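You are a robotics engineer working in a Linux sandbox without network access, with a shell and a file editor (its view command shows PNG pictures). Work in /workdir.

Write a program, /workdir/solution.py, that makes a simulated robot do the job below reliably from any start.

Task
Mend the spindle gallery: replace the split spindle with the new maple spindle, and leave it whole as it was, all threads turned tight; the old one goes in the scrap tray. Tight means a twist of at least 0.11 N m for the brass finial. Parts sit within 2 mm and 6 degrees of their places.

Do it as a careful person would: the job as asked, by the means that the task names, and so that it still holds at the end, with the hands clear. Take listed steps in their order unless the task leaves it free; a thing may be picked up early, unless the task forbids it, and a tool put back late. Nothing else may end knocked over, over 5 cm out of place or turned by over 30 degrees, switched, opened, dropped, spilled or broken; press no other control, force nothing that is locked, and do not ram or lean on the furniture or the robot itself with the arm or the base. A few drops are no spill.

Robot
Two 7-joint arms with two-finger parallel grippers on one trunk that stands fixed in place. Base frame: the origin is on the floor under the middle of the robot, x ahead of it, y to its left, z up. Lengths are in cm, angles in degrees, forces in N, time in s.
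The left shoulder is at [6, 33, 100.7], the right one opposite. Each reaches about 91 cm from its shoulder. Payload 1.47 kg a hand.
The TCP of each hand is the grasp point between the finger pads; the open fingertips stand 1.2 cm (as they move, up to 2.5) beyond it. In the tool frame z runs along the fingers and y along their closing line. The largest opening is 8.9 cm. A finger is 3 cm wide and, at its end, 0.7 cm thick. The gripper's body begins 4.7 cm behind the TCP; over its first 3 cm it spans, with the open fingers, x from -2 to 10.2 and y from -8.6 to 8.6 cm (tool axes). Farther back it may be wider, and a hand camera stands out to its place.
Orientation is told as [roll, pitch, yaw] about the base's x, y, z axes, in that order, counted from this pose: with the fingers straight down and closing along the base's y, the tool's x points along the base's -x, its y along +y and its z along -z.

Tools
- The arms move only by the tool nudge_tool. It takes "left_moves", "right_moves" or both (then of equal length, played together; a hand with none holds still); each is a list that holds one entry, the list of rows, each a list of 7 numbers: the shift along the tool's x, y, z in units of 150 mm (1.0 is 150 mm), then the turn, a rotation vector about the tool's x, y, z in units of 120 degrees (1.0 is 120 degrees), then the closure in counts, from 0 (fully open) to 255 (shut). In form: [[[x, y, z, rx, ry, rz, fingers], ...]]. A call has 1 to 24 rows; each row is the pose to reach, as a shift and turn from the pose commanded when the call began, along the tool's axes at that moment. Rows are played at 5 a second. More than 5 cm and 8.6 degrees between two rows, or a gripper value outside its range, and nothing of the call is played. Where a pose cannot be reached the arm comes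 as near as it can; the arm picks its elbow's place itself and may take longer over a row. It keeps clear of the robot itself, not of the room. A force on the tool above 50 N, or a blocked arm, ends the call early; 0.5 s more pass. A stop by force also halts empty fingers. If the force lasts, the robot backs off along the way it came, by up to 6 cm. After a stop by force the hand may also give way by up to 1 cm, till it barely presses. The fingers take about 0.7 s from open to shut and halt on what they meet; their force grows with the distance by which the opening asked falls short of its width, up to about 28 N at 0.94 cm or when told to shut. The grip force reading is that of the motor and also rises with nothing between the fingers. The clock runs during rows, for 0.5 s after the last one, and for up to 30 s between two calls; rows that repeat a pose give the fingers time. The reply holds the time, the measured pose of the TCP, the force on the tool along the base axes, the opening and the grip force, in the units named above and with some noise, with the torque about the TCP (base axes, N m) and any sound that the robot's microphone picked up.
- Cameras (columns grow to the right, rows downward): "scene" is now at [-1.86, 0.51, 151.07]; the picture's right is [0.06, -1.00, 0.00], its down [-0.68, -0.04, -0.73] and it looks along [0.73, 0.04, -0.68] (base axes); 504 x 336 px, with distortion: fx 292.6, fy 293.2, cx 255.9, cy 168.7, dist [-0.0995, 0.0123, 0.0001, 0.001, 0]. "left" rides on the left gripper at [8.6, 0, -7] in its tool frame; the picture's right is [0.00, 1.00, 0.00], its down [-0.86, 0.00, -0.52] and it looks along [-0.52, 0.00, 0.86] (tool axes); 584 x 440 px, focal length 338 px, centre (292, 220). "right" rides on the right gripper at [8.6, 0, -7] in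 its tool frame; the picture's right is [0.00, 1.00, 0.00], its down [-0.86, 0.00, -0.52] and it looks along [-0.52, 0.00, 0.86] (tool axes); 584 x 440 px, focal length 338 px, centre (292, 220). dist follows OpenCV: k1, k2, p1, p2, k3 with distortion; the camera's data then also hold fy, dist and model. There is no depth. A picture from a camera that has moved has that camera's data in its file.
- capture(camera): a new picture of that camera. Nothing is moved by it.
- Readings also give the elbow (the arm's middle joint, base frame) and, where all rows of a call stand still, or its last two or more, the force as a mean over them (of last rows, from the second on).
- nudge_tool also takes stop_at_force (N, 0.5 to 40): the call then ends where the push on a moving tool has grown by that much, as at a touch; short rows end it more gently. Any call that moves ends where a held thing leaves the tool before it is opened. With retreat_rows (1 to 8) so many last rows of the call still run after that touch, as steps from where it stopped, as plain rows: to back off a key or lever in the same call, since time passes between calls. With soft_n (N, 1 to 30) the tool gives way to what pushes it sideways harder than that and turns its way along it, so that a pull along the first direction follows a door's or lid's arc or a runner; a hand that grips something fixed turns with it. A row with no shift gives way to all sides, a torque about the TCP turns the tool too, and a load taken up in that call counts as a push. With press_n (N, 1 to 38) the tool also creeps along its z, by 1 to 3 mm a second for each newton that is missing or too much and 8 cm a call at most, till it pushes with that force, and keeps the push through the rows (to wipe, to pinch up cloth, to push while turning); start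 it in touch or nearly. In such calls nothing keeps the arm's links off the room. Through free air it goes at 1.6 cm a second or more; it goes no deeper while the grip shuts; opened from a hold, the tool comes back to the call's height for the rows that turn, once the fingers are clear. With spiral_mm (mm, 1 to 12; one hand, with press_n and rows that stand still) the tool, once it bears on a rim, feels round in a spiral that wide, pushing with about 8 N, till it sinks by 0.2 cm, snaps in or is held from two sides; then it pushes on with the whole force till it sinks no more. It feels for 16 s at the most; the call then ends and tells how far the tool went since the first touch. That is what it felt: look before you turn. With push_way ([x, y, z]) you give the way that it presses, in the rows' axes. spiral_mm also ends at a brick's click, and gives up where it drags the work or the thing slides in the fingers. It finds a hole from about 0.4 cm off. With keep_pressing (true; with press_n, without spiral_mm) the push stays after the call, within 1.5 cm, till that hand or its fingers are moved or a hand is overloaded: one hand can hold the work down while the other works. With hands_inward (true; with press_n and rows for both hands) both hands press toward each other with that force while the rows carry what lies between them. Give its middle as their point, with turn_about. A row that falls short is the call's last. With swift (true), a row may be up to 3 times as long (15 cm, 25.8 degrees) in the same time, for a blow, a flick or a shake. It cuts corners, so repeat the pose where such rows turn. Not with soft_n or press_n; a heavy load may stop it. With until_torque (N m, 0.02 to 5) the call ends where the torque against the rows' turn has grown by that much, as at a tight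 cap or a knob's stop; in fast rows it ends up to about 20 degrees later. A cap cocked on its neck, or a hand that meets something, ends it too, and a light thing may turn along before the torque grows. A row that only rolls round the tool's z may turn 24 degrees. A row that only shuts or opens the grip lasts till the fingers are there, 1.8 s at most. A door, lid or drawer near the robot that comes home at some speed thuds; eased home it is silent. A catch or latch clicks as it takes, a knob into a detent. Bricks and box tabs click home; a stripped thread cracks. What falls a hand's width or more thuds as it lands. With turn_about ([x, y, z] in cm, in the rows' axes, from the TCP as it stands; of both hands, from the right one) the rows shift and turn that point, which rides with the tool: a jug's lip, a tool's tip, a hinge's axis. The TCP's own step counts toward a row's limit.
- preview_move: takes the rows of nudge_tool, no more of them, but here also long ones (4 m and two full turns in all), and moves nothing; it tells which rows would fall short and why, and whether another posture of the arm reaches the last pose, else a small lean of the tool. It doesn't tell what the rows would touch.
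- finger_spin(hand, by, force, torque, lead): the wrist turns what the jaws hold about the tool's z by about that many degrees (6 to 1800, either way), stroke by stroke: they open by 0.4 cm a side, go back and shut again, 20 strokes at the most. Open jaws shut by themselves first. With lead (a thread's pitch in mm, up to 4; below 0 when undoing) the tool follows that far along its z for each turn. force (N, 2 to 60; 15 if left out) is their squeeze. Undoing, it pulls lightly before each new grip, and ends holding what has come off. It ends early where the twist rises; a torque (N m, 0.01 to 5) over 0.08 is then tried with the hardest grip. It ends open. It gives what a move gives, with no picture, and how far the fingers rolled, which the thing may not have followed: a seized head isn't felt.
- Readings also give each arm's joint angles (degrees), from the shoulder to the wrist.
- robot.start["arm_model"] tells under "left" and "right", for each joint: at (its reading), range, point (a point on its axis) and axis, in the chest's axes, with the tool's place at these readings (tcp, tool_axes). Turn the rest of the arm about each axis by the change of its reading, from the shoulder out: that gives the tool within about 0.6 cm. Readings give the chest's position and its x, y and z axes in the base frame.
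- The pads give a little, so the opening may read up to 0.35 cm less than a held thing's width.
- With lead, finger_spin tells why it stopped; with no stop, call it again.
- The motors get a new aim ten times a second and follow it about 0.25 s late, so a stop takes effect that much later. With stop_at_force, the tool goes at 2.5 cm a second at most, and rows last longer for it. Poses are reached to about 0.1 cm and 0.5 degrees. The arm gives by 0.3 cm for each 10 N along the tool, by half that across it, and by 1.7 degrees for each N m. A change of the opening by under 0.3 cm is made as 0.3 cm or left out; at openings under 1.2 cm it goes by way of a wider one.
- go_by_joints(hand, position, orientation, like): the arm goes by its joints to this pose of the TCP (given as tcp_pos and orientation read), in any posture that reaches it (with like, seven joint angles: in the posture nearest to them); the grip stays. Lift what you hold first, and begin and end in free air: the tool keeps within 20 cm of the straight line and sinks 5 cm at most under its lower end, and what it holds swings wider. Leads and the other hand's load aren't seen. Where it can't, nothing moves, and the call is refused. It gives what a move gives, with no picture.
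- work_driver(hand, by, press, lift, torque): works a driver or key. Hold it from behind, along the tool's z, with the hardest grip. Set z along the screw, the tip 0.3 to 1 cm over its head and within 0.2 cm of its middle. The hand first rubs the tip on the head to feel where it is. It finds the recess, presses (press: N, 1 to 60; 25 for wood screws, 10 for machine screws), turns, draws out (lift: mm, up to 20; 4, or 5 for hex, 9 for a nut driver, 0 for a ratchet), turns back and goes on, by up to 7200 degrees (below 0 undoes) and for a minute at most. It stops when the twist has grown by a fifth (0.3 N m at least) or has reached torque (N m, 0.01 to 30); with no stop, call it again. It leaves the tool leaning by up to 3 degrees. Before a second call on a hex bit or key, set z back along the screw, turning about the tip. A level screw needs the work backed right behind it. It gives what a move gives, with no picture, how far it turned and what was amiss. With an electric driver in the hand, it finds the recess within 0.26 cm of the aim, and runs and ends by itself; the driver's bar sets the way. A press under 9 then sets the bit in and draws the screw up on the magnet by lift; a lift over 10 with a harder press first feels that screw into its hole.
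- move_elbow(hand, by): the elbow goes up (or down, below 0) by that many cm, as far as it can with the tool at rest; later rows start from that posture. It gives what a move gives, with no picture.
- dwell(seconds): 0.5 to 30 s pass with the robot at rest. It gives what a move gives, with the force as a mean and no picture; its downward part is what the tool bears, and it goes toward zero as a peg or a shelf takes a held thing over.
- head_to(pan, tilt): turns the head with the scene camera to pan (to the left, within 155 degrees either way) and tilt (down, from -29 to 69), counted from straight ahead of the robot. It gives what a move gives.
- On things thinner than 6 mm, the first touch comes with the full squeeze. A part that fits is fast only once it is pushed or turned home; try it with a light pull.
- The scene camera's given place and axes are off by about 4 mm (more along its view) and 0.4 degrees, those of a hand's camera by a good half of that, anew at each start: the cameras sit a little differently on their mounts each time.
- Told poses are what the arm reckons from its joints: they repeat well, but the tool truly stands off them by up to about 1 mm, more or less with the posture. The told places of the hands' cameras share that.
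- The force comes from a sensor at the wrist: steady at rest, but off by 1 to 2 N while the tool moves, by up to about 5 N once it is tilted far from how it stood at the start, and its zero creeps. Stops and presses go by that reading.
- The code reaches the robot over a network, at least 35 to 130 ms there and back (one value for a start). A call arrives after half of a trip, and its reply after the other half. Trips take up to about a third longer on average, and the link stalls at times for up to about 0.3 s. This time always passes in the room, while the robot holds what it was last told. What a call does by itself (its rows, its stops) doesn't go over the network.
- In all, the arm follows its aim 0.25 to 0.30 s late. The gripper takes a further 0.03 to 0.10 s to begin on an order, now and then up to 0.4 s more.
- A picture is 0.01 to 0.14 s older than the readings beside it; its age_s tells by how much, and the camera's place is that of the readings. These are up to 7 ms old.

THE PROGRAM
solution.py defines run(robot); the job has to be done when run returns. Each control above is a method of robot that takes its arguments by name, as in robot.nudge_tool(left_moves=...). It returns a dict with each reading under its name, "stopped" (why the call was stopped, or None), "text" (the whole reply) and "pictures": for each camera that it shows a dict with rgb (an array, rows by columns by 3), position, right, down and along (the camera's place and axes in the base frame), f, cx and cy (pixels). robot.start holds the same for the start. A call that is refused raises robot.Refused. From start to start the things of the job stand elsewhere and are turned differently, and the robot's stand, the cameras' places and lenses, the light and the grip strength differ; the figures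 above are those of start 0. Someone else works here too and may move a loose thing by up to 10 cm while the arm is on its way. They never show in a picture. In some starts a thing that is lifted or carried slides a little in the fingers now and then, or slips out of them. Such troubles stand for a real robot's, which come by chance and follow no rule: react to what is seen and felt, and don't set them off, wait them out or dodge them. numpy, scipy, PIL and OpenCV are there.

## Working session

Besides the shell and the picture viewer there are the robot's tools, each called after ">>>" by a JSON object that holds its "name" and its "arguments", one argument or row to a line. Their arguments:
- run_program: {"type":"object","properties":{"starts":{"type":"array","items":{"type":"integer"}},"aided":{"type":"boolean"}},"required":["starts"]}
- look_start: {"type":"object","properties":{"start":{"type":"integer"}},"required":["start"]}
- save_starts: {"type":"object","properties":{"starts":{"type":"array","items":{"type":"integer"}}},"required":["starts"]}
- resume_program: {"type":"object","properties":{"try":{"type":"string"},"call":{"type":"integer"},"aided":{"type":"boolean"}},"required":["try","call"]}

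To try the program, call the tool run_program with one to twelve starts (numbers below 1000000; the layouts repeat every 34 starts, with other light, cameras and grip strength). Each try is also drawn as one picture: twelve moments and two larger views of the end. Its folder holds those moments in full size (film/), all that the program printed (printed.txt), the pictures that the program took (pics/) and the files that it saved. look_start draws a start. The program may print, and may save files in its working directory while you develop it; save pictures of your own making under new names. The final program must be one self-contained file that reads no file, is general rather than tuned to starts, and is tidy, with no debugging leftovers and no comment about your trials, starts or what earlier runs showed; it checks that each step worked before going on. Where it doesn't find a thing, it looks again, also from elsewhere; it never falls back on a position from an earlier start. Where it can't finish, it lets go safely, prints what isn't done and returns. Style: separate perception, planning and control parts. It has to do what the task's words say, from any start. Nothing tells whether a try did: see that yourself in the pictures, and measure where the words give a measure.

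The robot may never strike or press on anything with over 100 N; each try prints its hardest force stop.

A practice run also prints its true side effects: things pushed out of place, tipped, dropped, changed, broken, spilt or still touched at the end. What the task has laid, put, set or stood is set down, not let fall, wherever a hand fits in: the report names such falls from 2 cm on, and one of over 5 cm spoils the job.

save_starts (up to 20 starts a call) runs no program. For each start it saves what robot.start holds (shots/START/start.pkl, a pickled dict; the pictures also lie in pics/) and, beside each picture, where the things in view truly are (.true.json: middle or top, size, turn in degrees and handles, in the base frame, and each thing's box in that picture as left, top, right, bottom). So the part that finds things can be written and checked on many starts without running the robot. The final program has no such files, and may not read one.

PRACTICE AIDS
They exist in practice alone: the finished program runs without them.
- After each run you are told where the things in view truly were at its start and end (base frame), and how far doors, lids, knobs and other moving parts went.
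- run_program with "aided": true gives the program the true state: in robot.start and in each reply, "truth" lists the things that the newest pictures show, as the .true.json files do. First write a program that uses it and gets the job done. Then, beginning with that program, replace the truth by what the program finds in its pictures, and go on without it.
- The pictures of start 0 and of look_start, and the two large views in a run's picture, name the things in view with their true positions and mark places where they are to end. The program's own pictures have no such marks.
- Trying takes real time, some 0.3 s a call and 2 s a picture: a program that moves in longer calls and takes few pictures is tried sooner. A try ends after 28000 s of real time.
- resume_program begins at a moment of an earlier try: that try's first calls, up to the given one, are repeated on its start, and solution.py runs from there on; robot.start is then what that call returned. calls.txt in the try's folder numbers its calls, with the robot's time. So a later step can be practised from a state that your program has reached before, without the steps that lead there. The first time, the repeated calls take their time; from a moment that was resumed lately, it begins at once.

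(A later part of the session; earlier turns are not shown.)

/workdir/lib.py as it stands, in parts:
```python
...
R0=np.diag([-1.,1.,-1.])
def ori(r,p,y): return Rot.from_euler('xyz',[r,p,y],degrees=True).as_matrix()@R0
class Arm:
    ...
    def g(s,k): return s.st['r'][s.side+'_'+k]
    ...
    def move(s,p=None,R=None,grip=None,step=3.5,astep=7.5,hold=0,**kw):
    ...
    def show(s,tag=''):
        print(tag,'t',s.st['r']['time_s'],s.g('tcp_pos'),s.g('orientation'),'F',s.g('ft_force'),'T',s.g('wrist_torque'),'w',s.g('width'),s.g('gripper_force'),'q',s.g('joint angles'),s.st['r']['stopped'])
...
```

View /workdir/pics/a.png

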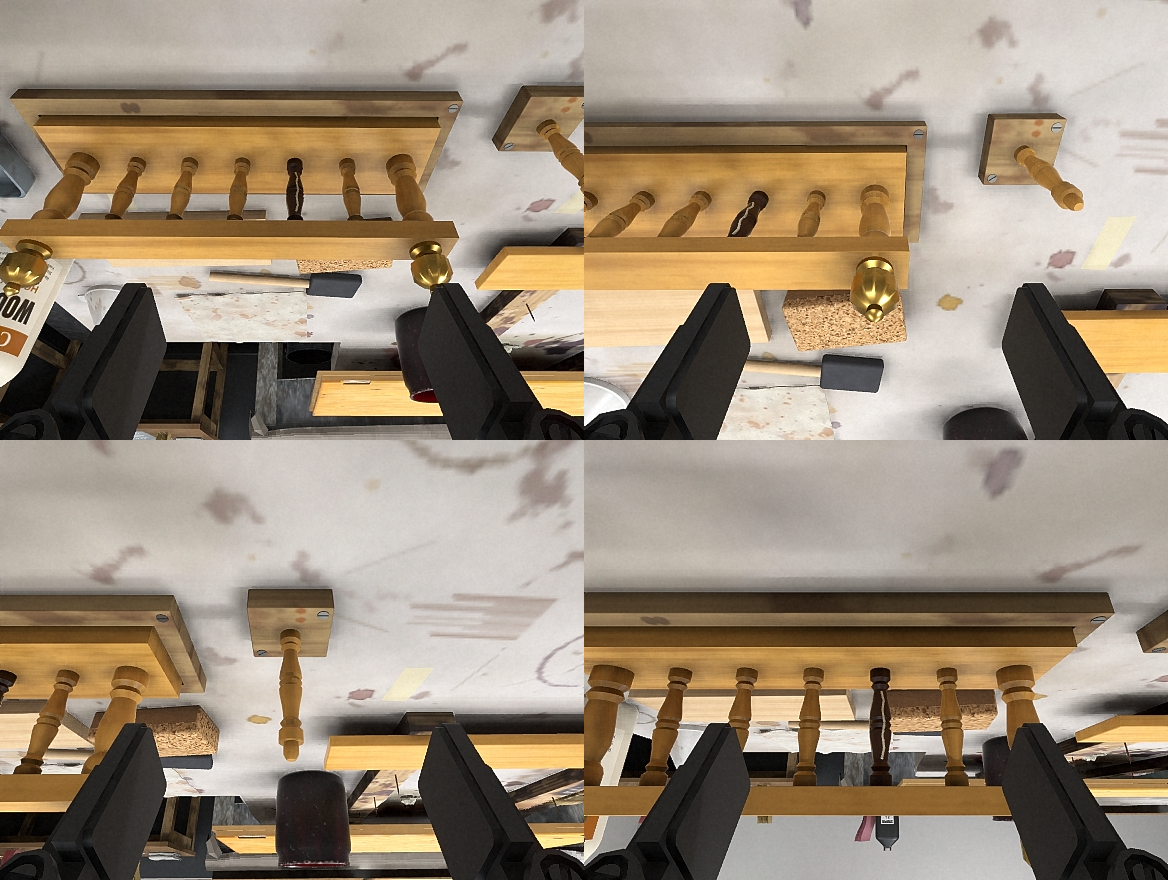

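View /workdir/pics/b.png

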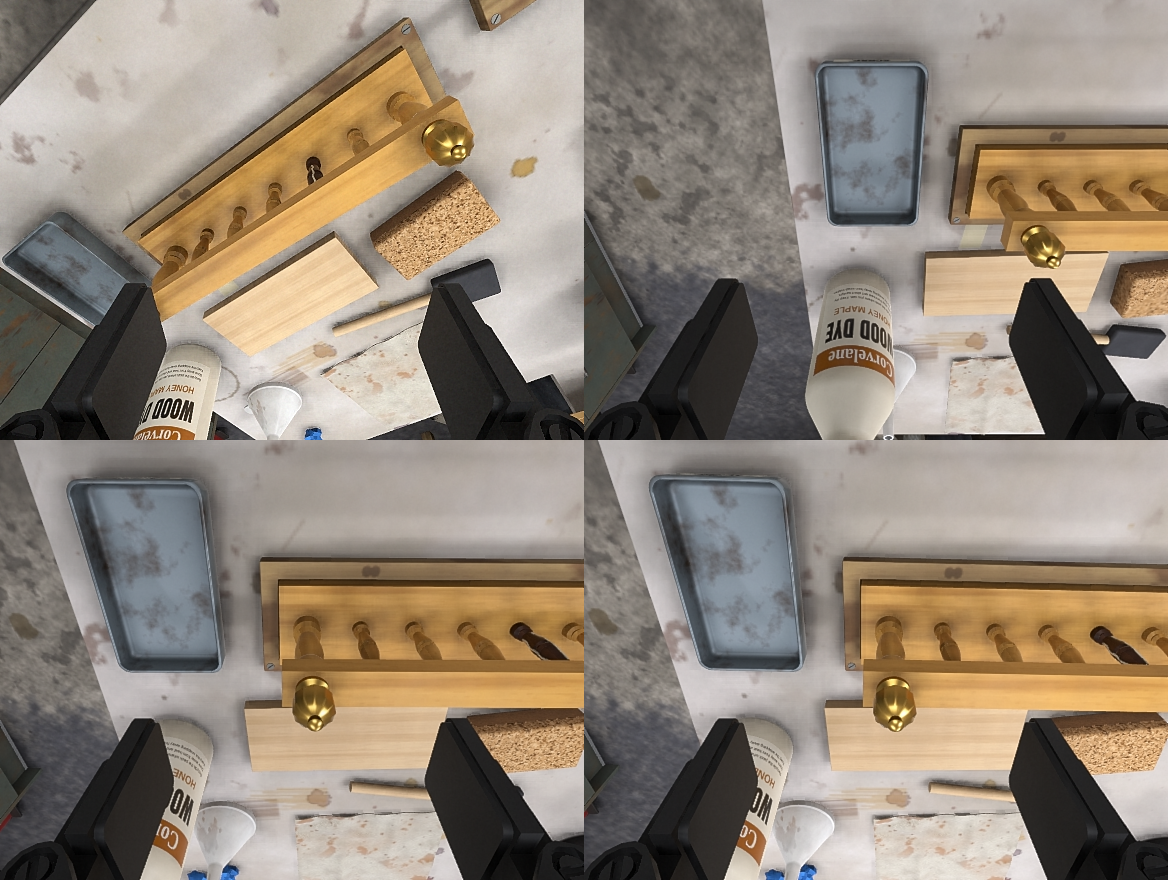

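```bash
cd /workdir; cat > body.py <<'E'
def fin(robot,cam='left'):
    r=robot.capture(camera=cam)
    print('   ',[(t['name'][:8],t['centre'],t['yaw'],t['tilt']) for t in r['truth'] if t['name'] in('brass finial','gallery rail')])
def run(robot):
    st={'r':robot.start}
    L=Arm(robot,'left',st); Rr=Arm(robot,'right',st)
    G=np.array([55,11,0.])
    F=G+[0,12.8,0]
    L.move(F+[0,0,99],ori(0,0,0),grip=130); L.show()
    fin(robot)
    L.move(F+[0,0,93.9],ori(0,0,0)); L.show()
    L.move(F+[0,0,93.9],ori(0,0,0)); L.show()
    fin(robot)
    Rr.move(G+[-14,-2,96],ori(0,0,45)@Rot.from_euler('y',-35,degrees=True).as_matrix()); Rr.show()
    fin(robot,'right')
    L.move(grip=255,hold=4); L.show()
    fin(robot); fin(robot,'right')
    for i in range(6):
        r=robot.finger_spin(hand='left',by=-360,force=25,lead=-1.0); st['r']=r
        print(r['text'] if i==0 else [l for l in r['text'].split('\n') if not l.startswith(('left_','right_','chest','head'))]); print({k:v for k,v in r.items() if not k.startswith(('left_','right_','chest','head','text','truth'))})
        L.show(); fin(robot)
        if L.g('gripper_force')>5: break
E
cat lib.py body.py > solution.py
```

```text
(no output)
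```

>>> {"name": "run_program", "arguments": {
  "starts": [2],
  "aided": true
}}

```text
start 2: the program ran to its end; ended at 217 s after 22 calls; force stops 0; side effects: none; picture: runs/005_start2/film.png
truly, at the start (base frame, cm): maple spindle middle [55.0, 19.5, 86.1], turned -90.0 degrees; new maple spindle middle [52.0, 34.5, 85.1], turned -90.0 degrees; maple spindle middle [55.0, 11.0, 86.1], turned -90.0 degrees; maple spindle middle [55.0, 6.7, 86.1], turned -90.0 degrees; maple spindle middle [55.0, 2.5, 86.1], turned -90.0 degrees; gallery rail middle [55.0, 11.0, 90.3], turned -90.0 degrees; brass finial middle [55.0, 23.8, 92.7], turned -90.0 degrees; brass finial middle [55.0, -1.8, 92.7], turned -90.0 degrees; split spindle middle [55.0, 15.2, 86.1], turned -90.0 degrees; scrap tray top [52.0, -13.5, 80.4], turned -90.0 degrees; gallery base middle [55.0, 11.0, 86.3], turned -90.0 degrees; lid middle [70.5, -15.5, 99.3], turned -110.0 degrees; scrap tray middle [52.0, -13.5, 81.2], turned -90.0 degrees
truly, at the end (base frame, cm): maple spindle middle [54.9, 19.6, 86.1], turned -90.0 degrees; new maple spindle middle [52.0, 34.5, 85.1], turned -90.0 degrees; maple spindle middle [54.9, 11.1, 86.1], turned -90.0 degrees; maple spindle middle [54.9, 6.8, 86.1], turned -90.0 degrees; maple spindle middle [54.9, 2.6, 86.1], turned -90.0 degrees; gallery rail middle [54.9, 11.1, 90.3], turned -90.0 degrees; brass finial middle [54.9, 23.9, 93.3], turned -96.0 degrees; split spindle middle [54.9, 15.3, 86.1], turned -90.0 degrees; gallery base middle [54.9, 11.1, 86.3], turned -90.0 degrees; sanding block middle [68.5, 21.0, 81.5], turned -82.0 degrees; foam brush middle [78.0, 14.2, 80.7], turned 82.0 degrees; raw test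 board middle [68.5, 2.5, 80.7], turned -88.0 degrees; scrap tray middle [52.0, -13.5, 81.2], turned -90.0 degrees; lid middle [70.5, -15.5, 99.3], turned -110.0 degrees; honey dye bottle middle [70.5, -15.5, 89.9], turned -110.0 degrees; dye pot middle [91.6, 38.0, 86.0], turned -90.0 degrees
 3, 'pictures': {}}
 t 32.7 [54.97, 23.83, 93.93] [-0.2, 0.2, -179.9] F [-0.3, -0.2, -0.2] T [0.04, -0.05, -0.01] w 3.44 0.0 q [41.0, 7.9, -31.7, 113.5, 4.5, 59.7, 7.4] None
    [('gallery ', [55.0, 11.0, 90.3], -90.0, 0), ('brass fi', [55.0, 23.8, 92.8], -90.0, 0), ('brass fi', [55.0, -1.8, 92.7], -90.0, 0)]
['time_s: 69.7', 'fingers rolled: -360.0', 'strokes: 4']
{'stopped': None, 'time_s': 69.7, 'fingers rolled': -360.0, 'strokes': 4, 'pictures': {}}
 t 69.7 [55.01, 23.82, 94.01] [-0.4, 0.2, -179.7] F [-0.2, 0.1, -0.2] T [0.0, -0.05, 0.01] w 3.44 0.1 q [27.2, 7.1, -17.1, 113.3, 1.9, 59.8, 9.6] None
    [('gallery ', [54.9, 11.0, 90.3], -90.0, 0), ('brass fi', [54.9, 23.8, 92.9], -91.0, 0), ('brass fi', [55.0, -1.8, 92.7], -90.0, 0)]
['time_s: 106.9', 'fingers rolled: -360.0', 'strokes: 4']
{'stopped': None, 'time_s': 106.9, 'fingers rolled': -360.0, 'strokes': 4, 'pictures': {}}
 t 106.9 [54.89, 23.86, 94.07] [-0.8, 0.4, -179.2] F [-0.4, -0.3, 0.0] T [0.06, -0.06, 0.0] w 3.44 0.2 q [18.7, 6.6, -8.0, 113.7, 0.0, 59.6, 11.5] None
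    [('gallery ', [54.9, 11.1, 90.3], -90.0, 0), ('brass fi', [54.9, 23.9, 93.0], -91.0, 0), ('brass fi', [54.9, -1.7, 92.7], -90.0, 0)]
['time_s: 143.7', 'fingers rolled: -360.0', 'strokes: 4']
{'stopped': None, 'time_s': 143.7, 'fingers rolled': -360.0, 'strokes': 4, 'pictures': {}}
 t 143.7 [54.89, 23.83, 94.17] [-1.2, 0.3, -179.3] F [-0.5, -0.3, -0.2] T [0.06, -0.08, 0.0] w 3.44 0.0 q [13.4, 6.6, -2.3, 113.4, -1.2, 60.0, 12.4] None
    [('gallery ', [54.9, 11.1, 90.3], -90.0, 0), ('brass fi', [54.9, 23.9, 93.1], -92.0, 0), ('brass fi', [54.9, -1.7, 92.7], -90.0, 0)]
['time_s: 180.8', 'fingers rolled: -360.0', 'strokes: 4']
{'stopped': None, 'time_s': 180.8, 'fingers rolled': -360.0, 'strokes': 4, 'pictures': {}}
 t 180.8 [54.83, 23.82, 94.28] [-1.7, 0.5, -178.9] F [-0.3, -0.2, -0.1] T [0.03, -0.06, 0.0] w 3.44 0.1 q [10.4, 6.4, 1.0, 113.5, -2.2, 60.0, 13.6] None
    [('gallery ', [54.9, 11.1, 90.3], -90.0, 0), ('brass fi', [54.9, 23.9, 93.2], -93.0, 0), ('brass fi', [54.9, -1.7, 92.7], -90.0, 0)]
['time_s: 216.8', 'fingers rolled: -360.0', 'strokes: 4']
{'stopped': None, 'time_s': 216.8, 'fingers rolled': -360.0, 'strokes': 4, 'pictures': {}}
 t 216.8 [54.9, 23.82, 94.34] [-2.1, 0.7, -178.2] F [-0.3, -0.1, -0.2] T [0.04, -0.07, 0.0] w 3.44 0.0 q [8.7, 6.4, 2.9, 113.4, -2.9, 60.1, 14.9] None
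    [('gallery ', [54.9, 11.1, 90.3], -90.0, 0), ('brass fi', [54.9, 23.9, 93.3], -96.0, 0), ('brass fi', [54.9, -1.7, 92.7], -90.0, 0)]
```

```bash
cd /workdir; head -c 3500 runs/005_start2/printed.txt; cat > mont.py <<'E'
import cv2,glob,numpy as np,sys
d=sys.argv[1]; sel=sys.argv[2:] 
fs=sorted(f for f in glob.glob(d+'/pics/*.png') if '000_' not in f)
if sel: fs=[fs[int(i)] for i in sel]
ims=[]
for f in fs:
    im=cv2.resize(cv2.imread(f),(584,440)); cv2.putText(im,f.split('/')[-1],(5,20),0,0.6,(0,0,255),2); ims.append(im)
c=2 if len(ims)<=4 else 3
while len(ims)%c: ims.append(ims[0]*0)
cv2.imwrite('pics/a.png',np.vstack([np.hstack(ims[i:i+c]) for i in range(0,len(ims),c)]))
E
python3 mont.py runs/005_start2 1 2 4 -1
```

```text
 t 2.2 [55.01, 23.88, 98.98] [0.0, 0.0, -0.1] F [-0.5, 0.2, 0.4] T [-0.01, -0.1, 0.0] w 4.33 0.0 q [44.4, 5.7, -35.3, 107.5, 3.6, 67.8, -172.2] None
    [('gallery ', [55.0, 11.0, 90.3], -90.0, 0), ('brass fi', [55.0, 23.8, 92.7], -90.0, 0), ('brass fi', [55.0, -1.8, 92.7], -90.0, 0)]
 t 3.3 [54.96, 23.76, 93.94] [0.0, 0.1, 0.3] F [-0.1, -0.2, 0.0] T [0.03, -0.04, 0.0] w 4.33 0.0 q [43.4, 8.4, -34.3, 113.2, 5.5, 60.1, -173.0] None
 t 4.1 [55.03, 23.79, 93.9] [0.0, 0.1, -0.2] F [0.1, -0.2, -0.4] T [0.03, 0.01, 0.0] w 4.33 0.0 q [43.3, 8.5, -34.2, 113.1, 5.5, 60.1, -173.6] None
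    [('gallery ', [55.0, 11.0, 90.3], -90.0, 0), ('brass fi', [55.0, 23.8, 92.7], -90.0, 0), ('brass fi', [55.0, -1.8, 92.7], -90.0, 0)]
 t 6.6 [41.01, 9.01, 96.09] [0.1, -34.8, 44.8] F [-0.3, 0.5, -0.3] T [-0.03, -0.05, -0.06] w 8.88 0.1 q [40.7, -1.8, 9.0, 135.3, -11.9, 12.1, -164.1] None
    [('gallery ', [55.0, 11.0, 90.3], -90.0, 0), ('brass fi', [55.0, 23.8, 92.7], -90.0, 0), ('brass fi', [55.0, -1.8, 92.7], -90.0, 0)]
 t 8.7 [55.04, 23.77, 93.82] [0.0, 0.1, -0.2] F [0.0, -0.6, -0.1] T [0.04, -0.02, 0.0] w 2.28 26.4 q [43.2, 8.5, -34.2, 113.2, 5.6, 59.9, -173.6] None
    [('gallery ', [55.0, 11.0, 90.3], -90.0, 0), ('brass fi', [55.0, 23.8, 92.7], -90.0, 0), ('brass fi', [55.0, -1.8, 92.7], -90.0, 0)]
    [('gallery ', [55.0, 11.0, 90.3], -90.0, 0), ('brass fi', [55.0, 23.8, 92.7], -90.0, 0), ('brass fi', [55.0, -1.8, 92.7], -90.0, 0)]
time_s: 32.7
left_tcp_pos: [54.97, 23.83, 93.93]
left_orientation: [-0.2, 0.2, -179.9]
left_ft_force: [-0.3, -0.2, -0.2]
left_mean force: [-0.33, -0.22, -0.25]
left_wrist_torque: [0.04, -0.05, -0.01]
left_width: 3.44
left_gripper_force: 0.0
left_joint angles: [41.0, 7.9, -31.7, 113.5, 4.5, 59.7, 7.4]
left_elbow: [14.2, 29.52, 129.12]
right_tcp_pos: [41.0, 9.0, 96.06]
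right_orientation: [0.2, -34.9, 44.8]
right_ft_force: [0.2, 0.8, -0.3]
right_mean force: [0.16, 0.66, -0.22]
right_wrist_torque: [-0.09, 0.02, -0.04]
right_width: 8.88
right_gripper_force: 0.2
right_joint angles: [40.7, -1.8, 9.0, 135.4, -11.9, 11.9, -164.2]
right_elbow: [8.71, -29.61, 130.18]
chest position: [-0.01, -0.01, 100.7]
chest axes: [[1.0, 0.0, 0.0], [0.0, 1.0, 0.0], [0.0, 0.0, 1.0]]
head pan, tilt: [12.5, 51.0]
fingers rolled: -360.0
strokes: 3
{'stopped': None, 'time_s': 32.7, 'fingers rolled': -360.0, 'strokes': 3, 'pictures': {}}
 t 32.7 [54.97, 23.83, 93.93] [-0.2, 0.2, -179.9] F [-0.3, -0.2, -0.2] T [0.04, -0.05, -0.01] w 3.44 0.0 q [41.0, 7.9, -31.7, 113.5, 4.5, 59.7, 7.4] None
    [('gallery ', [55.0, 11.0, 90.3], -90.0, 0), ('brass fi', [55.0, 23.8, 92.8], -90.0, 0), ('brass fi', [55.0, -1.8, 92.7], -90.0, 0)]
['time_s: 69.7', 'fingers rolled: -360.0', 'strokes: 4']
{'stopped': None, 'time_s': 69.7, 'fingers rolled': -360.0, 'strokes': 4, 'pictures': {}}
 t 69.7 [55.01, 23.82, 94.01] [-0.4, 0.2, -179.7] F [-0.2, 0.1, -0.2] T [0.0, -0.05, 0.01] w 3.44 0.1 q [27.2, 7.1, -17.1, 113.3, 1.9, 59.8, 9.6] None
    [('gallery ', [54.9, 11.0, 90.3], -90.0, 0), ('brass fi', [54.9, 23.8, 92.9], -91.0, 0), ('brass fi', [55.0, -1.8, 92.7], -90.0, 0)]
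['time_s: 106.9', 'fingers rolled: -360.0', 'strokes: 4']
{'stopped': None, 'time_s': 106.9, 'fingers rolled': -360.0, 'strokes': 4, 'pictures': {}}
 t 106.9 [54.89, 23.86, 94.07] [-0.8, 0.4, -179.2] F [-0.4, -0.3, 0.0] T [0.06, -0.06, 0.0] w 3.44 0.2 q [18.7, 6.6, -8.0, 113.7, 0.0, 59.6, 11.5] None
    [('gallery ', [54.9, 11.1, 90.3], -90.0, 0), ('brass fi', [54.9, 23.9, 93.0], -91.0, 0), ('brass fi', [54.9, -1.
```

View /workdir/pics/a.png

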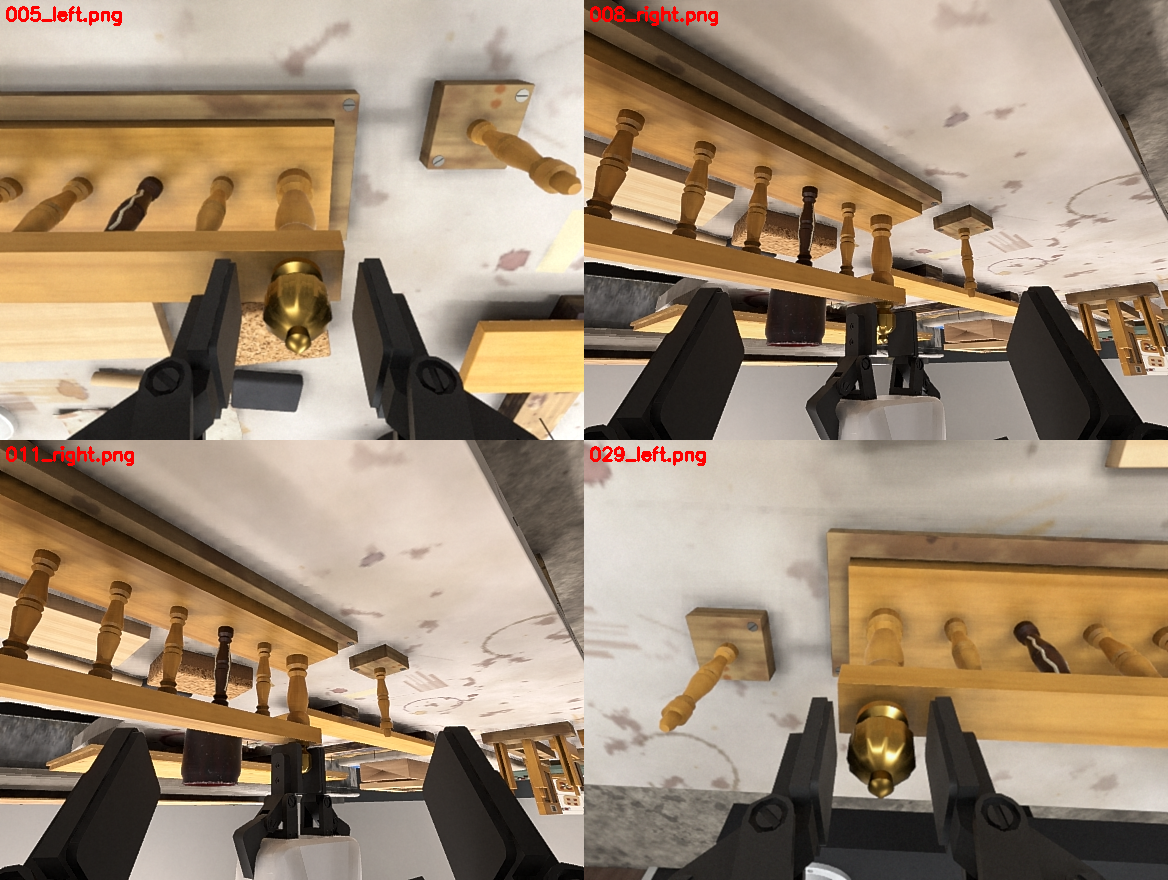

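```bash
cd /workdir; cat >> lib.py <<'E'
def extra(r): return [l for l in r['text'].split('\n') if not l.startswith(('left_','right_','chest','head','time'))]
def tr(robot,cam='left',names=('brass finial','gallery rail')):
    r=robot.capture(camera=cam)
    print('   ',[(t['name'][:8],t['centre'],t['yaw'],t['tilt']) for t in r['truth'] if t['name'] in names and 'centre' in t])
    return r
def Ry(a): return Rot.from_euler('y',a,degrees=True).as_matrix()
def Rx(a): return Rot.from_euler('x',a,degrees=True).as_matrix()
def Rz(a): return Rot.from_euler('z',a,degrees=True).as_matrix()
E
cat > body.py <<'E'
def run(robot):
    st={'r':robot.start}
    L=Arm(robot,'left',st); Rr=Arm(robot,'right',st)
    G=np.array([54.9,11.1,0.])
    F=G+[0,12.8,0]
    L.move(F+[0,0,94.5],ori(0,0,180),grip=155); L.show()
    for i in range(4):
        r=robot.finger_spin(hand='left',by=-540,force=25,lead=-1.0); st['r']=r
        print(extra(r))
        L.show(); tr(robot)
        if L.g('gripper_force')>5: break
    tr(robot,'right')
    L.move(L.p+[0,0,3],grip=255); L.show(); tr(robot); tr(robot,'right')
    L.move(L.p+[-8,6,0],grip=255); L.show(); tr(robot); tr(robot,'right')
E
cat lib.py body.py > solution.py
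```

```text
(no output)
```

>>> {"name": "resume_program", "arguments": {
  "try": "runs/005_start2",
  "call": 22,
  "aided": true
}}

```text
start 2: the program ran to its end; ended at 243 s after 10 calls; force stops 0; side effects: rail finial1 is still touched; picture: runs/006_start2/film.png
truly, at the start (base frame, cm): maple spindle middle [55.0, 19.5, 86.1], turned -90.0 degrees; new maple spindle middle [52.0, 34.5, 85.1], turned -90.0 degrees; maple spindle middle [55.0, 11.0, 86.1], turned -90.0 degrees; maple spindle middle [55.0, 6.7, 86.1], turned -90.0 degrees; maple spindle middle [55.0, 2.5, 86.1], turned -90.0 degrees; gallery rail middle [55.0, 11.0, 90.3], turned -90.0 degrees; brass finial middle [55.0, 23.8, 92.7], turned -90.0 degrees; brass finial middle [55.0, -1.8, 92.7], turned -90.0 degrees; split spindle middle [55.0, 15.2, 86.1], turned -90.0 degrees; scrap tray top [52.0, -13.5, 80.4], turned -90.0 degrees; gallery base middle [55.0, 11.0, 86.3], turned -90.0 degrees; lid middle [70.5, -15.5, 99.3], turned -110.0 degrees; scrap tray middle [52.0, -13.5, 81.2], turned -90.0 degrees
truly, at the end (base frame, cm): maple spindle middle [54.9, 19.6, 86.1], turned -90.0 degrees; new maple spindle middle [52.0, 34.5, 85.1], turned -90.0 degrees; maple spindle middle [54.9, 11.1, 86.1], turned -90.0 degrees; maple spindle middle [54.9, 6.9, 86.1], turned -90.0 degrees; maple spindle middle [54.9, 2.6, 86.1], turned -90.0 degrees; gallery rail middle [54.9, 11.1, 90.3], turned -90.0 degrees; brass finial middle [46.9, 29.9, 96.8], turned -137.0 degrees; split spindle middle [54.9, 15.3, 86.1], turned -90.0 degrees; scrap tray top [52.0, -13.5, 80.4], turned -90.0 degrees; gallery base middle [54.9, 11.1, 86.3], turned -90.0 degrees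; sanding block middle [68.5, 21.0, 81.5], turned -82.0 degrees; scrap tray middle [52.0, -13.5, 81.2], turned -90.0 degrees; raw test board middle [68.5, 2.5, 80.7], turned -88.0 degrees; foam brush middle [78.0, 14.2, 80.7], turned 82.0 degrees; lid middle [70.5, -15.5, 99.3], turned -110.0 degrees; honey dye bottle middle [70.5, -15.5, 89.9], turned -110.0 degrees
 t 217.8 [54.93, 23.9, 94.56] [0.0, 0.2, 179.9] F [-0.4, -0.2, -0.2] T [0.04, -0.07, 0.01] w 3.44 0.0 q [7.9, 6.3, 2.8, 113.1, -0.4, 60.5, 10.6] None
['fingers rolled: -320.0', 'strokes: 3', 'stopped: it has come off its thread and is still held']
 t 240.2 [54.93, 23.91, 95.09] [0.1, 0.2, -40.4] F [-0.3, -0.3, -0.9] T [0.05, -0.06, 0.0] w 2.28 25.5 q [13.7, 6.3, -3.3, 112.2, 0.2, 61.7, 150.0] it has come off its thread and is still held
    [('gallery ', [54.9, 11.1, 90.3], -90.0, 0), ('brass fi', [54.9, 23.9, 93.8], -137.0, 0), ('brass fi', [54.9, -1.7, 92.7], -90.0, 0)]
    [('gallery ', [54.9, 11.1, 90.3], -90.0, 0), ('brass fi', [54.9, 23.9, 93.8], -137.0, 0), ('brass fi', [54.9, -1.7, 92.7], -90.0, 0)]
 t 241.2 [54.85, 23.95, 98.0] [0.0, 0.3, -40.4] F [-0.1, -0.1, -1.0] T [0.03, -0.03, 0.0] w 2.28 25.4 q [13.7, 4.9, -3.3, 108.9, 0.1, 66.4, 150.0] None
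    [('gallery ', [54.9, 11.1, 90.3], -90.0, 0), ('brass fi', [54.9, 24.0, 96.8], -137.0, 0), ('brass fi', [54.9, -1.7, 92.7], -90.0, 0)]
    [('gallery ', [54.9, 11.1, 90.3], -90.0, 0), ('brass fi', [54.9, 24.0, 96.9], -137.0, 0), ('brass fi', [54.9, -1.7, 92.7], -90.0, 0)]
 t 242.7 [46.88, 29.88, 98.06] [0.1, 0.2, -40.4] F [-0.4, -0.4, -0.8] T [0.07, -0.07, 0.01] w 2.28 25.6 q [10.7, -11.8, -5.8, 127.1, -1.5, 64.8, 145.3] None
    [('gallery ', [54.9, 11.1, 90.3], -90.0, 0), ('brass fi', [46.9, 29.9, 96.8], -137.0, 0), ('brass fi', [54.9, -1.7, 92.7], -90.0, 0)]
    [('gallery ', [54.9, 11.1, 90.3], -90.0, 0), ('brass fi', [46.9, 29.9, 96.8], -137.0, 0), ('brass fi', [54.9, -1.7, 92.7], -90.0, 0)]
```

```bash
cd /workdir; python3 mont.py runs/006_start2 -4 -3 -2 -1
```

```text
(no output)
```

View /workdir/pics/a.png

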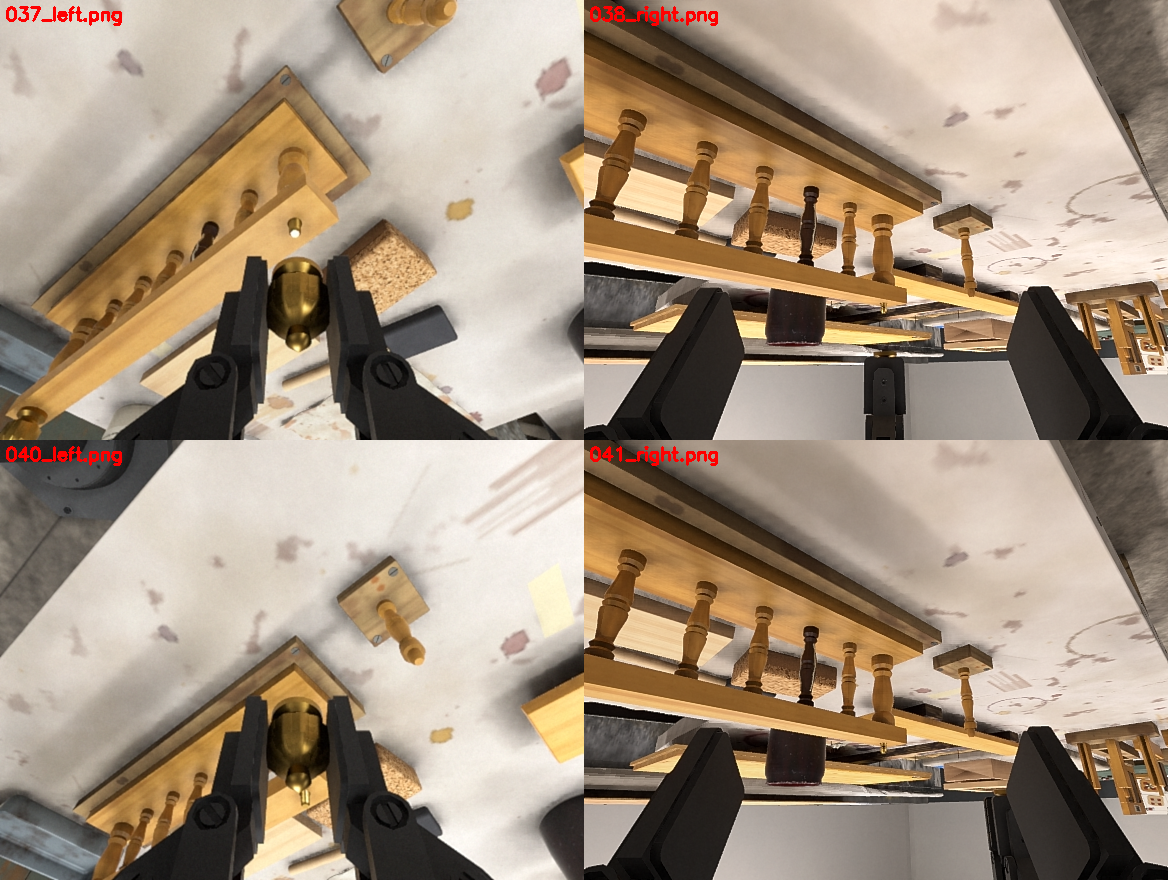

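```bash
cd /workdir; cat runs/006_start2/calls.txt | tail -3; cat > body.py <<'E'
def run(robot):
    st={'r':robot.start}
    L=Arm(robot,'left',st); Rr=Arm(robot,'right',st)
    G=np.array([54.9,11.1,0.])
    L.grip=255
    L.move(G+[-9,19,84.5]); L.show()
    r=L.move(G+[-9,19,82],step=0.3,stop_at_force=3); L.show(); print(extra(r)); tr(robot)
    L.move(grip=150,hold=3); L.show(); tr(robot)
    L.move(L.p+[0,0,6]); tr(robot)
    L.move(G+[-9,25,105]);
    F=G+[0,-12.8,0]
    Rr.move(G+[-10,-12,102],ori(0,0,90),grip=150)
    Rr.move(F+[0,0,99],ori(0,0,180),grip=150); Rr.show(); tr(robot,'right')
    Rr.move(F+[0,0,93.9],ori(0,0,180)); Rr.move(F+[0,0,93.9],ori(0,0,180)); Rr.show()
    for i in range(3):
        r=robot.finger_spin(hand='right',by=-1800,force=25,lead=-1.0); st['r']=r
        print(extra(r))
        Rr.show(); tr(robot,'right')
        if Rr.g('gripper_force')>5: break
    Rr.grip=255
    Rr.move(Rr.p+[0,0,4]); Rr.move(G+[-9,-17,98])
    Rr.move(G+[-11,-17,84.5]); Rr.show()
    r=Rr.move(G+[-11,-17,82],step=0.3,stop_at_force=3); Rr.show(); print(extra(r)); tr(robot,'right')
    Rr.move(grip=150,hold=3); Rr.show(); tr(robot,'right')
    Rr.move(Rr.p+[0,0,6]); tr(robot,'right')
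    Rr.move(G+[-14,-25,105]); Rr.show()
E
cat lib.py body.py > solution.py
```

```text
30 242.7 s nudge_tool
31 242.7 s capture
32 242.8 s capture
```

>>> {"name": "resume_program", "arguments": {
  "try": "runs/006_start2",
  "call": 32,
  "aided": true
}}

```text
start 2: the program ran to its end; ended at 279 s after 29 calls; force stops 0; side effects: none; picture: runs/007_start2/film.png
truly, at the start (base frame, cm): maple spindle middle [55.0, 19.5, 86.1], turned -90.0 degrees; new maple spindle middle [52.0, 34.5, 85.1], turned -90.0 degrees; maple spindle middle [55.0, 11.0, 86.1], turned -90.0 degrees; maple spindle middle [55.0, 6.7, 86.1], turned -90.0 degrees; maple spindle middle [55.0, 2.5, 86.1], turned -90.0 degrees; gallery rail middle [55.0, 11.0, 90.3], turned -90.0 degrees; brass finial middle [55.0, 23.8, 92.7], turned -90.0 degrees; brass finial middle [55.0, -1.8, 92.7], turned -90.0 degrees; split spindle middle [55.0, 15.2, 86.1], turned -90.0 degrees; scrap tray top [52.0, -13.5, 80.4], turned -90.0 degrees; gallery base middle [55.0, 11.0, 86.3], turned -90.0 degrees; lid middle [70.5, -15.5, 99.3], turned -110.0 degrees; scrap tray middle [52.0, -13.5, 81.2], turned -90.0 degrees
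truly, at the end (base frame, cm): maple spindle middle [54.9, 19.6, 86.1], turned -90.0 degrees; new maple spindle middle [52.0, 34.5, 85.1], turned -90.0 degrees; maple spindle middle [54.9, 11.1, 86.1], turned -90.0 degrees; maple spindle middle [54.9, 6.9, 86.1], turned -90.0 degrees; maple spindle middle [54.9, 2.6, 86.1], turned -90.0 degrees; gallery rail middle [54.9, 11.1, 90.3], turned -90.0 degrees; brass finial middle [46.0, 30.1, 81.7], turned -142.0 degrees; brass finial middle [54.9, -1.7, 92.7], turned -90.0 degrees; split spindle middle [54.9, 15.3, 86.1], turned -90.0 degrees; scrap tray top [52.0, -13.5, 80.4], turned -90.0 degrees; scrap tray middle [52.0, -13.5, 81.2], turned -90.0 degrees; lid middle [70.5, -15.5, 99.3], turned -110.0 degrees; honey dye bottle middle [70.5, -15.5, 89.9], turned -110.0 degrees; gallery base middle [54.9, 11.1, 86.3], turned -90.0 degrees; sanding block middle [68.5, 21.0, 81.5], turned -82.0 degrees; raw test board middle [68.5, 2.5, 80.7], turned -88.0 degrees
e tool got"]
    [('gallery ', [54.9, 11.1, 90.3], -90.0, 0), ('brass fi', [46.0, 30.1, 81.8], -142.0, 0)]
 t 248.0 [45.94, 30.06, 82.98] [0.0, 0.1, -40.4] F [-0.4, -0.2, 0.0] T [0.02, -0.07, 0.0] w 3.6 0.0 q [9.9, 0.2, -5.6, 142.0, -0.1, 37.9, 143.9] None
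    [('gallery ', [54.9, 11.1, 90.3], -90.0, 0), ('brass fi', [46.0, 30.1, 81.7], -142.0, 0)]
    [('gallery ', [54.9, 11.1, 90.3], -90.0, 0), ('brass fi', [46.0, 30.1, 81.7], -142.0, 0)]
 t 255.7 [44.3, 0.29, 101.14] [-1.5, -4.1, 84.0] F [0.5, 0.3, 0.0] T [-0.03, 0.06, 0.0] w 3.64 0.1 q [168.7, -92.6, -50.0, 100.4, -86.9, 125.9, -175.3] None
    [('gallery ', [54.9, 11.1, 90.3], -90.0, 0), ('brass fi', [46.0, 30.1, 81.7], -142.0, 0), ('brass fi', [54.9, -1.7, 92.7], -90.0, 0)]
 t 257.4 [44.3, 0.29, 101.14] [-1.4, -4.1, 84.0] F [0.3, 0.4, -0.2] T [-0.04, 0.04, 0.0] w 3.64 0.0 q [168.7, -92.6, -50.0, 100.4, -86.9, 125.9, -175.3] None
['fingers rolled: 0.0', 'strokes: 0', 'stopped: the jaws are shut, and hold nothing']
 t 259.8 [44.3, 0.29, 101.14] [-1.4, -4.1, 84.0] F [0.3, 0.2, -0.3] T [-0.02, 0.04, 0.0] w 0.0 19.1 q [168.7, -92.6, -50.0, 100.4, -86.9, 125.9, -175.3] the jaws are shut, and hold nothing
    [('gallery ', [54.9, 11.1, 90.3], -90.0, 0), ('brass fi', [46.0, 30.1, 81.7], -142.0, 0), ('brass fi', [54.9, -1.7, 92.7], -90.0, 0)]
 t 264.5 [44.0, -3.03, 94.82] [-1.2, -4.1, 83.5] F [-0.2, 0.7, -0.1] T [-0.09, -0.04, -0.02] w 0.0 18.6 q [158.6, -100.1, -55.3, 112.6, -88.1, 121.8, -175.4] None
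 t 274.8 [43.73, -5.26, 86.03] [-0.4, -3.2, 81.5] F [0.3, 0.4, -0.3] T [-0.05, 0.03, 0.0] w 0.0 19.1 q [145.8, -99.9, -70.5, 121.7, -89.0, 108.5, -175.6] None
['right hand out of reach, approached as far as the arm can: row 6 (row 6: joint 7 at its end (1 is at the shoulder); short by 0.3 cm and 1.0 degrees)', "right joints allow a turn about the tool's z of: [350.0, 0.0]"]
    [('gallery ', [54.9, 11.1, 90.3], -90.0, 0), ('brass fi', [46.0, 30.1, 81.7], -142.0, 0)]
 t 276.6 [43.75, -5.27, 86.05] [-0.4, -3.3, 81.4] F [0.1, 0.5, -0.3] T [-0.06, 0.0, -0.01] w 3.68 0.1 q [145.7, -99.9, -70.5, 121.7, -89.0, 108.5, -175.6] None
    [('gallery ', [54.9, 11.1, 90.3], -90.0, 0), ('brass fi', [46.0, 30.1, 81.7], -142.0, 0)]
    [('gallery ', [54.9, 11.1, 90.3], -90.0, 0), ('brass fi', [46.0, 30.1, 81.7], -142.0, 0), ('brass fi', [54.9, -1.7, 92.7], -90.0, 0)]
 t 279.4 [40.81, -13.92, 104.99] [-0.5, -3.5, 81.5] F [0.1, 0.5, -0.3] T [-0.08, 0.02, -0.01] w 3.68 0.0 q [142.0, -86.7, -46.6, 114.6, -65.9, 123.5, -175.6] None
```

```bash
cd /workdir; cat > kin.py <<'E'
import numpy as np,pickle
from scipy.spatial.transform import Rotation as Rot
d=pickle.load(open('shots/0/start.pkl','rb'))
def fk(m,q):
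    R=np.eye(3); t=np.zeros(3); pts=[]
    for a,p,ax,v in zip(m['at'],m['point'],m['axis'],q):
        p=np.array(p); ax=np.array(ax)/np.linalg.norm(ax)
        pts.append(R@p+t)
        Q=Rot.from_rotvec(ax*np.radians(v-a)).as_matrix()
        t=R@(p-Q@p)+t; R=R@Q
    return R@np.array(m['tcp'])+t, R@np.array(m['tool_axes']).T, pts
if __name__=='__main__':
    np.set_printoptions(precision=2,suppress=True)
    for s in ('left','right'):
        p,R,pts=fk(d['arm_model'][s],[0]*7); print(p);print(R);print(np.array(pts))
E
python3 kin.py
cat >> lib.py <<'E'
SH={'left':np.array([6,33,100.7]),'right':np.array([6,-33,100.7])}
def pose(yaw,lean=0,side=0): return Rz(yaw)@Ry(lean)@Rx(side)@R0
def like(side,p,R):
    sg=1 if side=='left' else -1
    d=np.array(p)-SH[side]; h=np.degrees(np.arctan2(d[1],d[0]))
    yaw=np.degrees(np.arctan2(-R[0,1],R[1,1]))
    q7=(sg*(yaw-180-h)+180)%360-180
    return [-sg*h,15,0,100,0,65,q7]
def goj(A,p,R):
    e=Rot.from_matrix(R@R0).as_euler('xyz',degrees=True)
    r=A.robot.go_by_joints(hand=A.side,position=[float(v) for v in p],orientation=[float(v) for v in e],like=[float(v) for v in like(A.side,p,R)])
    A.st['r']=r; A.show('goj'); return r
E
cat > body.py <<'E'
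def run(robot):
    st={'r':robot.start}
    L=Arm(robot,'left',st); Rr=Arm(robot,'right',st)
    G=np.array([54.9,11.1,0.])
    L.grip=255
    L.move(G+[-9,19,84.5]); L.show()
    r=L.move(G+[-9,19,82],step=0.3,stop_at_force=3); L.show(); print(extra(r)); tr(robot)
    L.move(grip=150,hold=3); L.show(); tr(robot)
    L.move(L.p+[0,0,6]); tr(robot)
    L.move(G+[-9,30,105]);
    F=G+[0,-12.8,0]
    Rr.move(G+[-14,-10,108],grip=150)
    goj(Rr,F+[-5,-3,108],pose(180))
    Rr.move(F+[0,0,99],ori(0,0,180),grip=150); Rr.show(); tr(robot,'right')
    Rr.move(F+[0,0,93.9],ori(0,0,180)); Rr.move(F+[0,0,93.9],ori(0,0,180)); Rr.show()
    for i in range(3):
        r=robot.finger_spin(hand='right',by=-1800,force=25,lead=-1.0); st['r']=r
        print(extra(r))
        Rr.show(); tr(robot,'right')
        if Rr.g('gripper_force')>5: break
    Rr.grip=255
    Rr.move(Rr.p+[0,0,4]); Rr.move(G+[-9,-17,98])
    Rr.move(G+[-11,-17,84.5]); Rr.show()
    r=Rr.move(G+[-11,-17,82],step=0.3,stop_at_force=3); Rr.show(); print(extra(r)); tr(robot,'right')
    Rr.move(grip=150,hold=3); Rr.show(); tr(robot,'right')
    Rr.move(Rr.p+[0,0,6]); tr(robot,'right')
    Rr.move(G+[-14,-25,105]); Rr.show()
E
cat lib.py body.py > solution.py
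```

```text
[-4.1  32.98 88.22]
[[-1.  0. -0.]
 [-0. -1. -0.]
 [-0. -0.  1.]]
[[ 6.   33.    0.  ]
 [ 6.   33.    0.  ]
 [ 5.99 33.   29.3 ]
 [11.25 32.99 29.3 ]
 [ 3.5  32.99 63.55]
 [ 3.5  32.99 63.55]
 [-4.1  32.99 73.24]]
[ -4.11 -33.    88.22]
[[-1.  0. -0.]
 [-0. -1.  0.]
 [-0.  0.  1.]]
[[  6.   -33.     0.  ]
 [  6.   -33.     0.  ]
 [  6.   -33.    29.3 ]
 [ 11.25 -33.    29.3 ]
 [  3.5  -33.    63.54]
 [  3.5  -33.    63.54]
 [ -4.1  -33.    73.24]]
```

>>> {"name": "resume_program", "arguments": {
  "try": "runs/006_start2",
  "call": 32,
  "aided": true
}}

```text
start 2: the program ran to its end; ended at 489 s after 30 calls; force stops 0; side effects: none; picture: runs/008_start2/film.png
truly, at the start (base frame, cm): maple spindle middle [55.0, 19.5, 86.1], turned -90.0 degrees; new maple spindle middle [52.0, 34.5, 85.1], turned -90.0 degrees; maple spindle middle [55.0, 11.0, 86.1], turned -90.0 degrees; maple spindle middle [55.0, 6.7, 86.1], turned -90.0 degrees; maple spindle middle [55.0, 2.5, 86.1], turned -90.0 degrees; gallery rail middle [55.0, 11.0, 90.3], turned -90.0 degrees; brass finial middle [55.0, 23.8, 92.7], turned -90.0 degrees; brass finial middle [55.0, -1.8, 92.7], turned -90.0 degrees; split spindle middle [55.0, 15.2, 86.1], turned -90.0 degrees; scrap tray top [52.0, -13.5, 80.4], turned -90.0 degrees; gallery base middle [55.0, 11.0, 86.3], turned -90.0 degrees; lid middle [70.5, -15.5, 99.3], turned -110.0 degrees; scrap tray middle [52.0, -13.5, 81.2], turned -90.0 degrees
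truly, at the end (base frame, cm): maple spindle middle [55.0, 18.3, 86.3], turned -88.0 degrees; new maple spindle middle [52.0, 34.5, 85.1], turned -90.0 degrees; maple spindle middle [55.0, 9.8, 86.5], turned -97.0 degrees; maple spindle middle [55.0, 5.6, 86.6], turned -90.0 degrees; maple spindle middle [55.0, 1.3, 86.7], turned -95.0 degrees; gallery rail middle [55.0, 10.0, 90.7], turned -90.0 degrees; brass finial middle [46.0, 30.1, 81.7], turned -142.0 degrees; brass finial middle [44.0, -5.9, 81.7], turned 129.0 degrees; split spindle middle [55.0, 14.1, 86.4], turned -89.0 degrees; scrap tray top [52.0, -13.5, 80.4], turned -90.0 degrees; scrap tray middle [52.0, -13.5, 81.2], turned -90.0 degrees; lid middle [70.5, -15.5, 99.3], turned -110.0 degrees; honey dye bottle middle [70.5, -15.5, 89.9], turned -110.0 degrees; gallery base middle [55.0, 9.9, 86.7], turned -90.0 degrees; sanding block middle [68.5, 21.0, 81.5], turned -82.0 degrees; raw test board middle [68.5, 2.5, 80.7], turned -88.0 degrees
[-0.01, 0.03, 0.0] w 3.64 0.0 q [32.3, 22.2, 0.2, 92.4, 0.2, 65.2, 32.5] None
['fingers rolled: -920.0', 'strokes: 6']
 t 327.2 [54.9, -1.7, 94.26] [-0.3, 0.5, 20.3] F [-0.1, 0.3, 0.0] T [-0.04, -0.03, -0.01] w 3.44 0.0 q [3.8, 27.0, 36.1, 90.4, -16.8, 68.7, -157.0] None
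    [('gallery ', [54.9, 11.1, 90.3], -90.0, 0), ('brass fi', [46.0, 30.1, 81.7], -142.0, 0), ('brass fi', [54.9, -1.7, 93.0], 111.0, 0)]
['fingers rolled: -900.0', 'strokes: 6']
 t 401.5 [54.92, -1.67, 94.45] [-0.8, -0.1, 20.9] F [0.3, 0.2, -0.1] T [-0.02, 0.01, -0.01] w 3.44 0.1 q [2.6, 27.0, 37.9, 90.6, -18.3, 68.6, -156.7] None
    [('gallery ', [54.9, 11.1, 90.3], -90.0, 0), ('brass fi', [46.0, 30.1, 81.7], -142.0, 0), ('brass fi', [54.9, -1.7, 93.3], -68.0, 0)]
['fingers rolled: -621.0', 'strokes: 8']
 t 478.7 [54.94, -1.7, 94.62] [0.4, -0.3, -79.3] F [0.2, 0.2, -0.3] T [-0.01, 0.0, 0.0] w 3.44 0.1 q [14.4, 23.6, 22.4, 91.3, -10.0, 66.8, -61.6] None
    [('gallery ', [54.9, 11.1, 90.3], -90.0, 0), ('brass fi', [46.0, 30.1, 81.7], -142.0, 0), ('brass fi', [54.9, -1.7, 93.3], 130.0, 0)]
 t 482.7 [43.91, -5.84, 84.48] [0.4, -0.3, -79.3] F [-0.1, 0.5, -0.4] T [-0.04, -0.03, -0.01] w 2.28 26.1 q [12.3, 10.0, 23.9, 127.6, -6.5, 43.2, -60.1] None
 t 484.6 [43.96, -5.8, 83.31] [0.4, -0.3, -79.3] F [0.0, 0.4, 0.2] T [-0.02, -0.02, -0.01] w 2.28 25.7 q [12.5, 11.6, 23.5, 128.0, -7.6, 41.4, -59.3] stopped in row 7 (right hand): the force on the tool changed by as much as was asked; the commanded pose now lies on the row's line, as far along as the tool got
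["right joints allow a turn about the tool's z of: [240.0, -120.0]", "stopped in row 7 (right hand): the force on the tool changed by as much as was asked; the commanded pose now lies on the row's line, as far along as the tool got"]
    [('gallery ', [55.0, 10.0, 90.7], -90.0, 2), ('brass fi', [46.0, 30.1, 81.7], -142.0, 0), ('brass fi', [43.9, -5.7, 81.8], 129.0, 6)]
 t 486.3 [43.96, -5.8, 83.31] [0.4, -0.3, -79.3] F [0.1, 0.4, 0.0] T [-0.03, -0.01, -0.01] w 3.64 0.1 q [12.5, 11.6, 23.5, 127.9, -7.6, 41.4, -59.3] None
    [('gallery ', [55.0, 10.0, 90.7], -90.0, 2), ('brass fi', [46.0, 30.1, 81.7], -142.0, 0), ('brass fi', [44.0, -5.9, 81.7], 129.0, 0)]
    [('gallery ', [55.0, 10.0, 90.7], -90.0, 2), ('brass fi', [46.0, 30.1, 81.7], -142.0, 0), ('brass fi', [44.0, -5.9, 81.7], 129.0, 0)]
 t 489.2 [40.98, -13.95, 105.02] [0.5, -0.2, -79.3] F [0.4, 0.1, -0.4] T [-0.01, 0.03, 0.0] w 3.64 0.1 q [8.4, -16.9, 17.6, 119.8, 4.8, 76.0, -76.5] None
```

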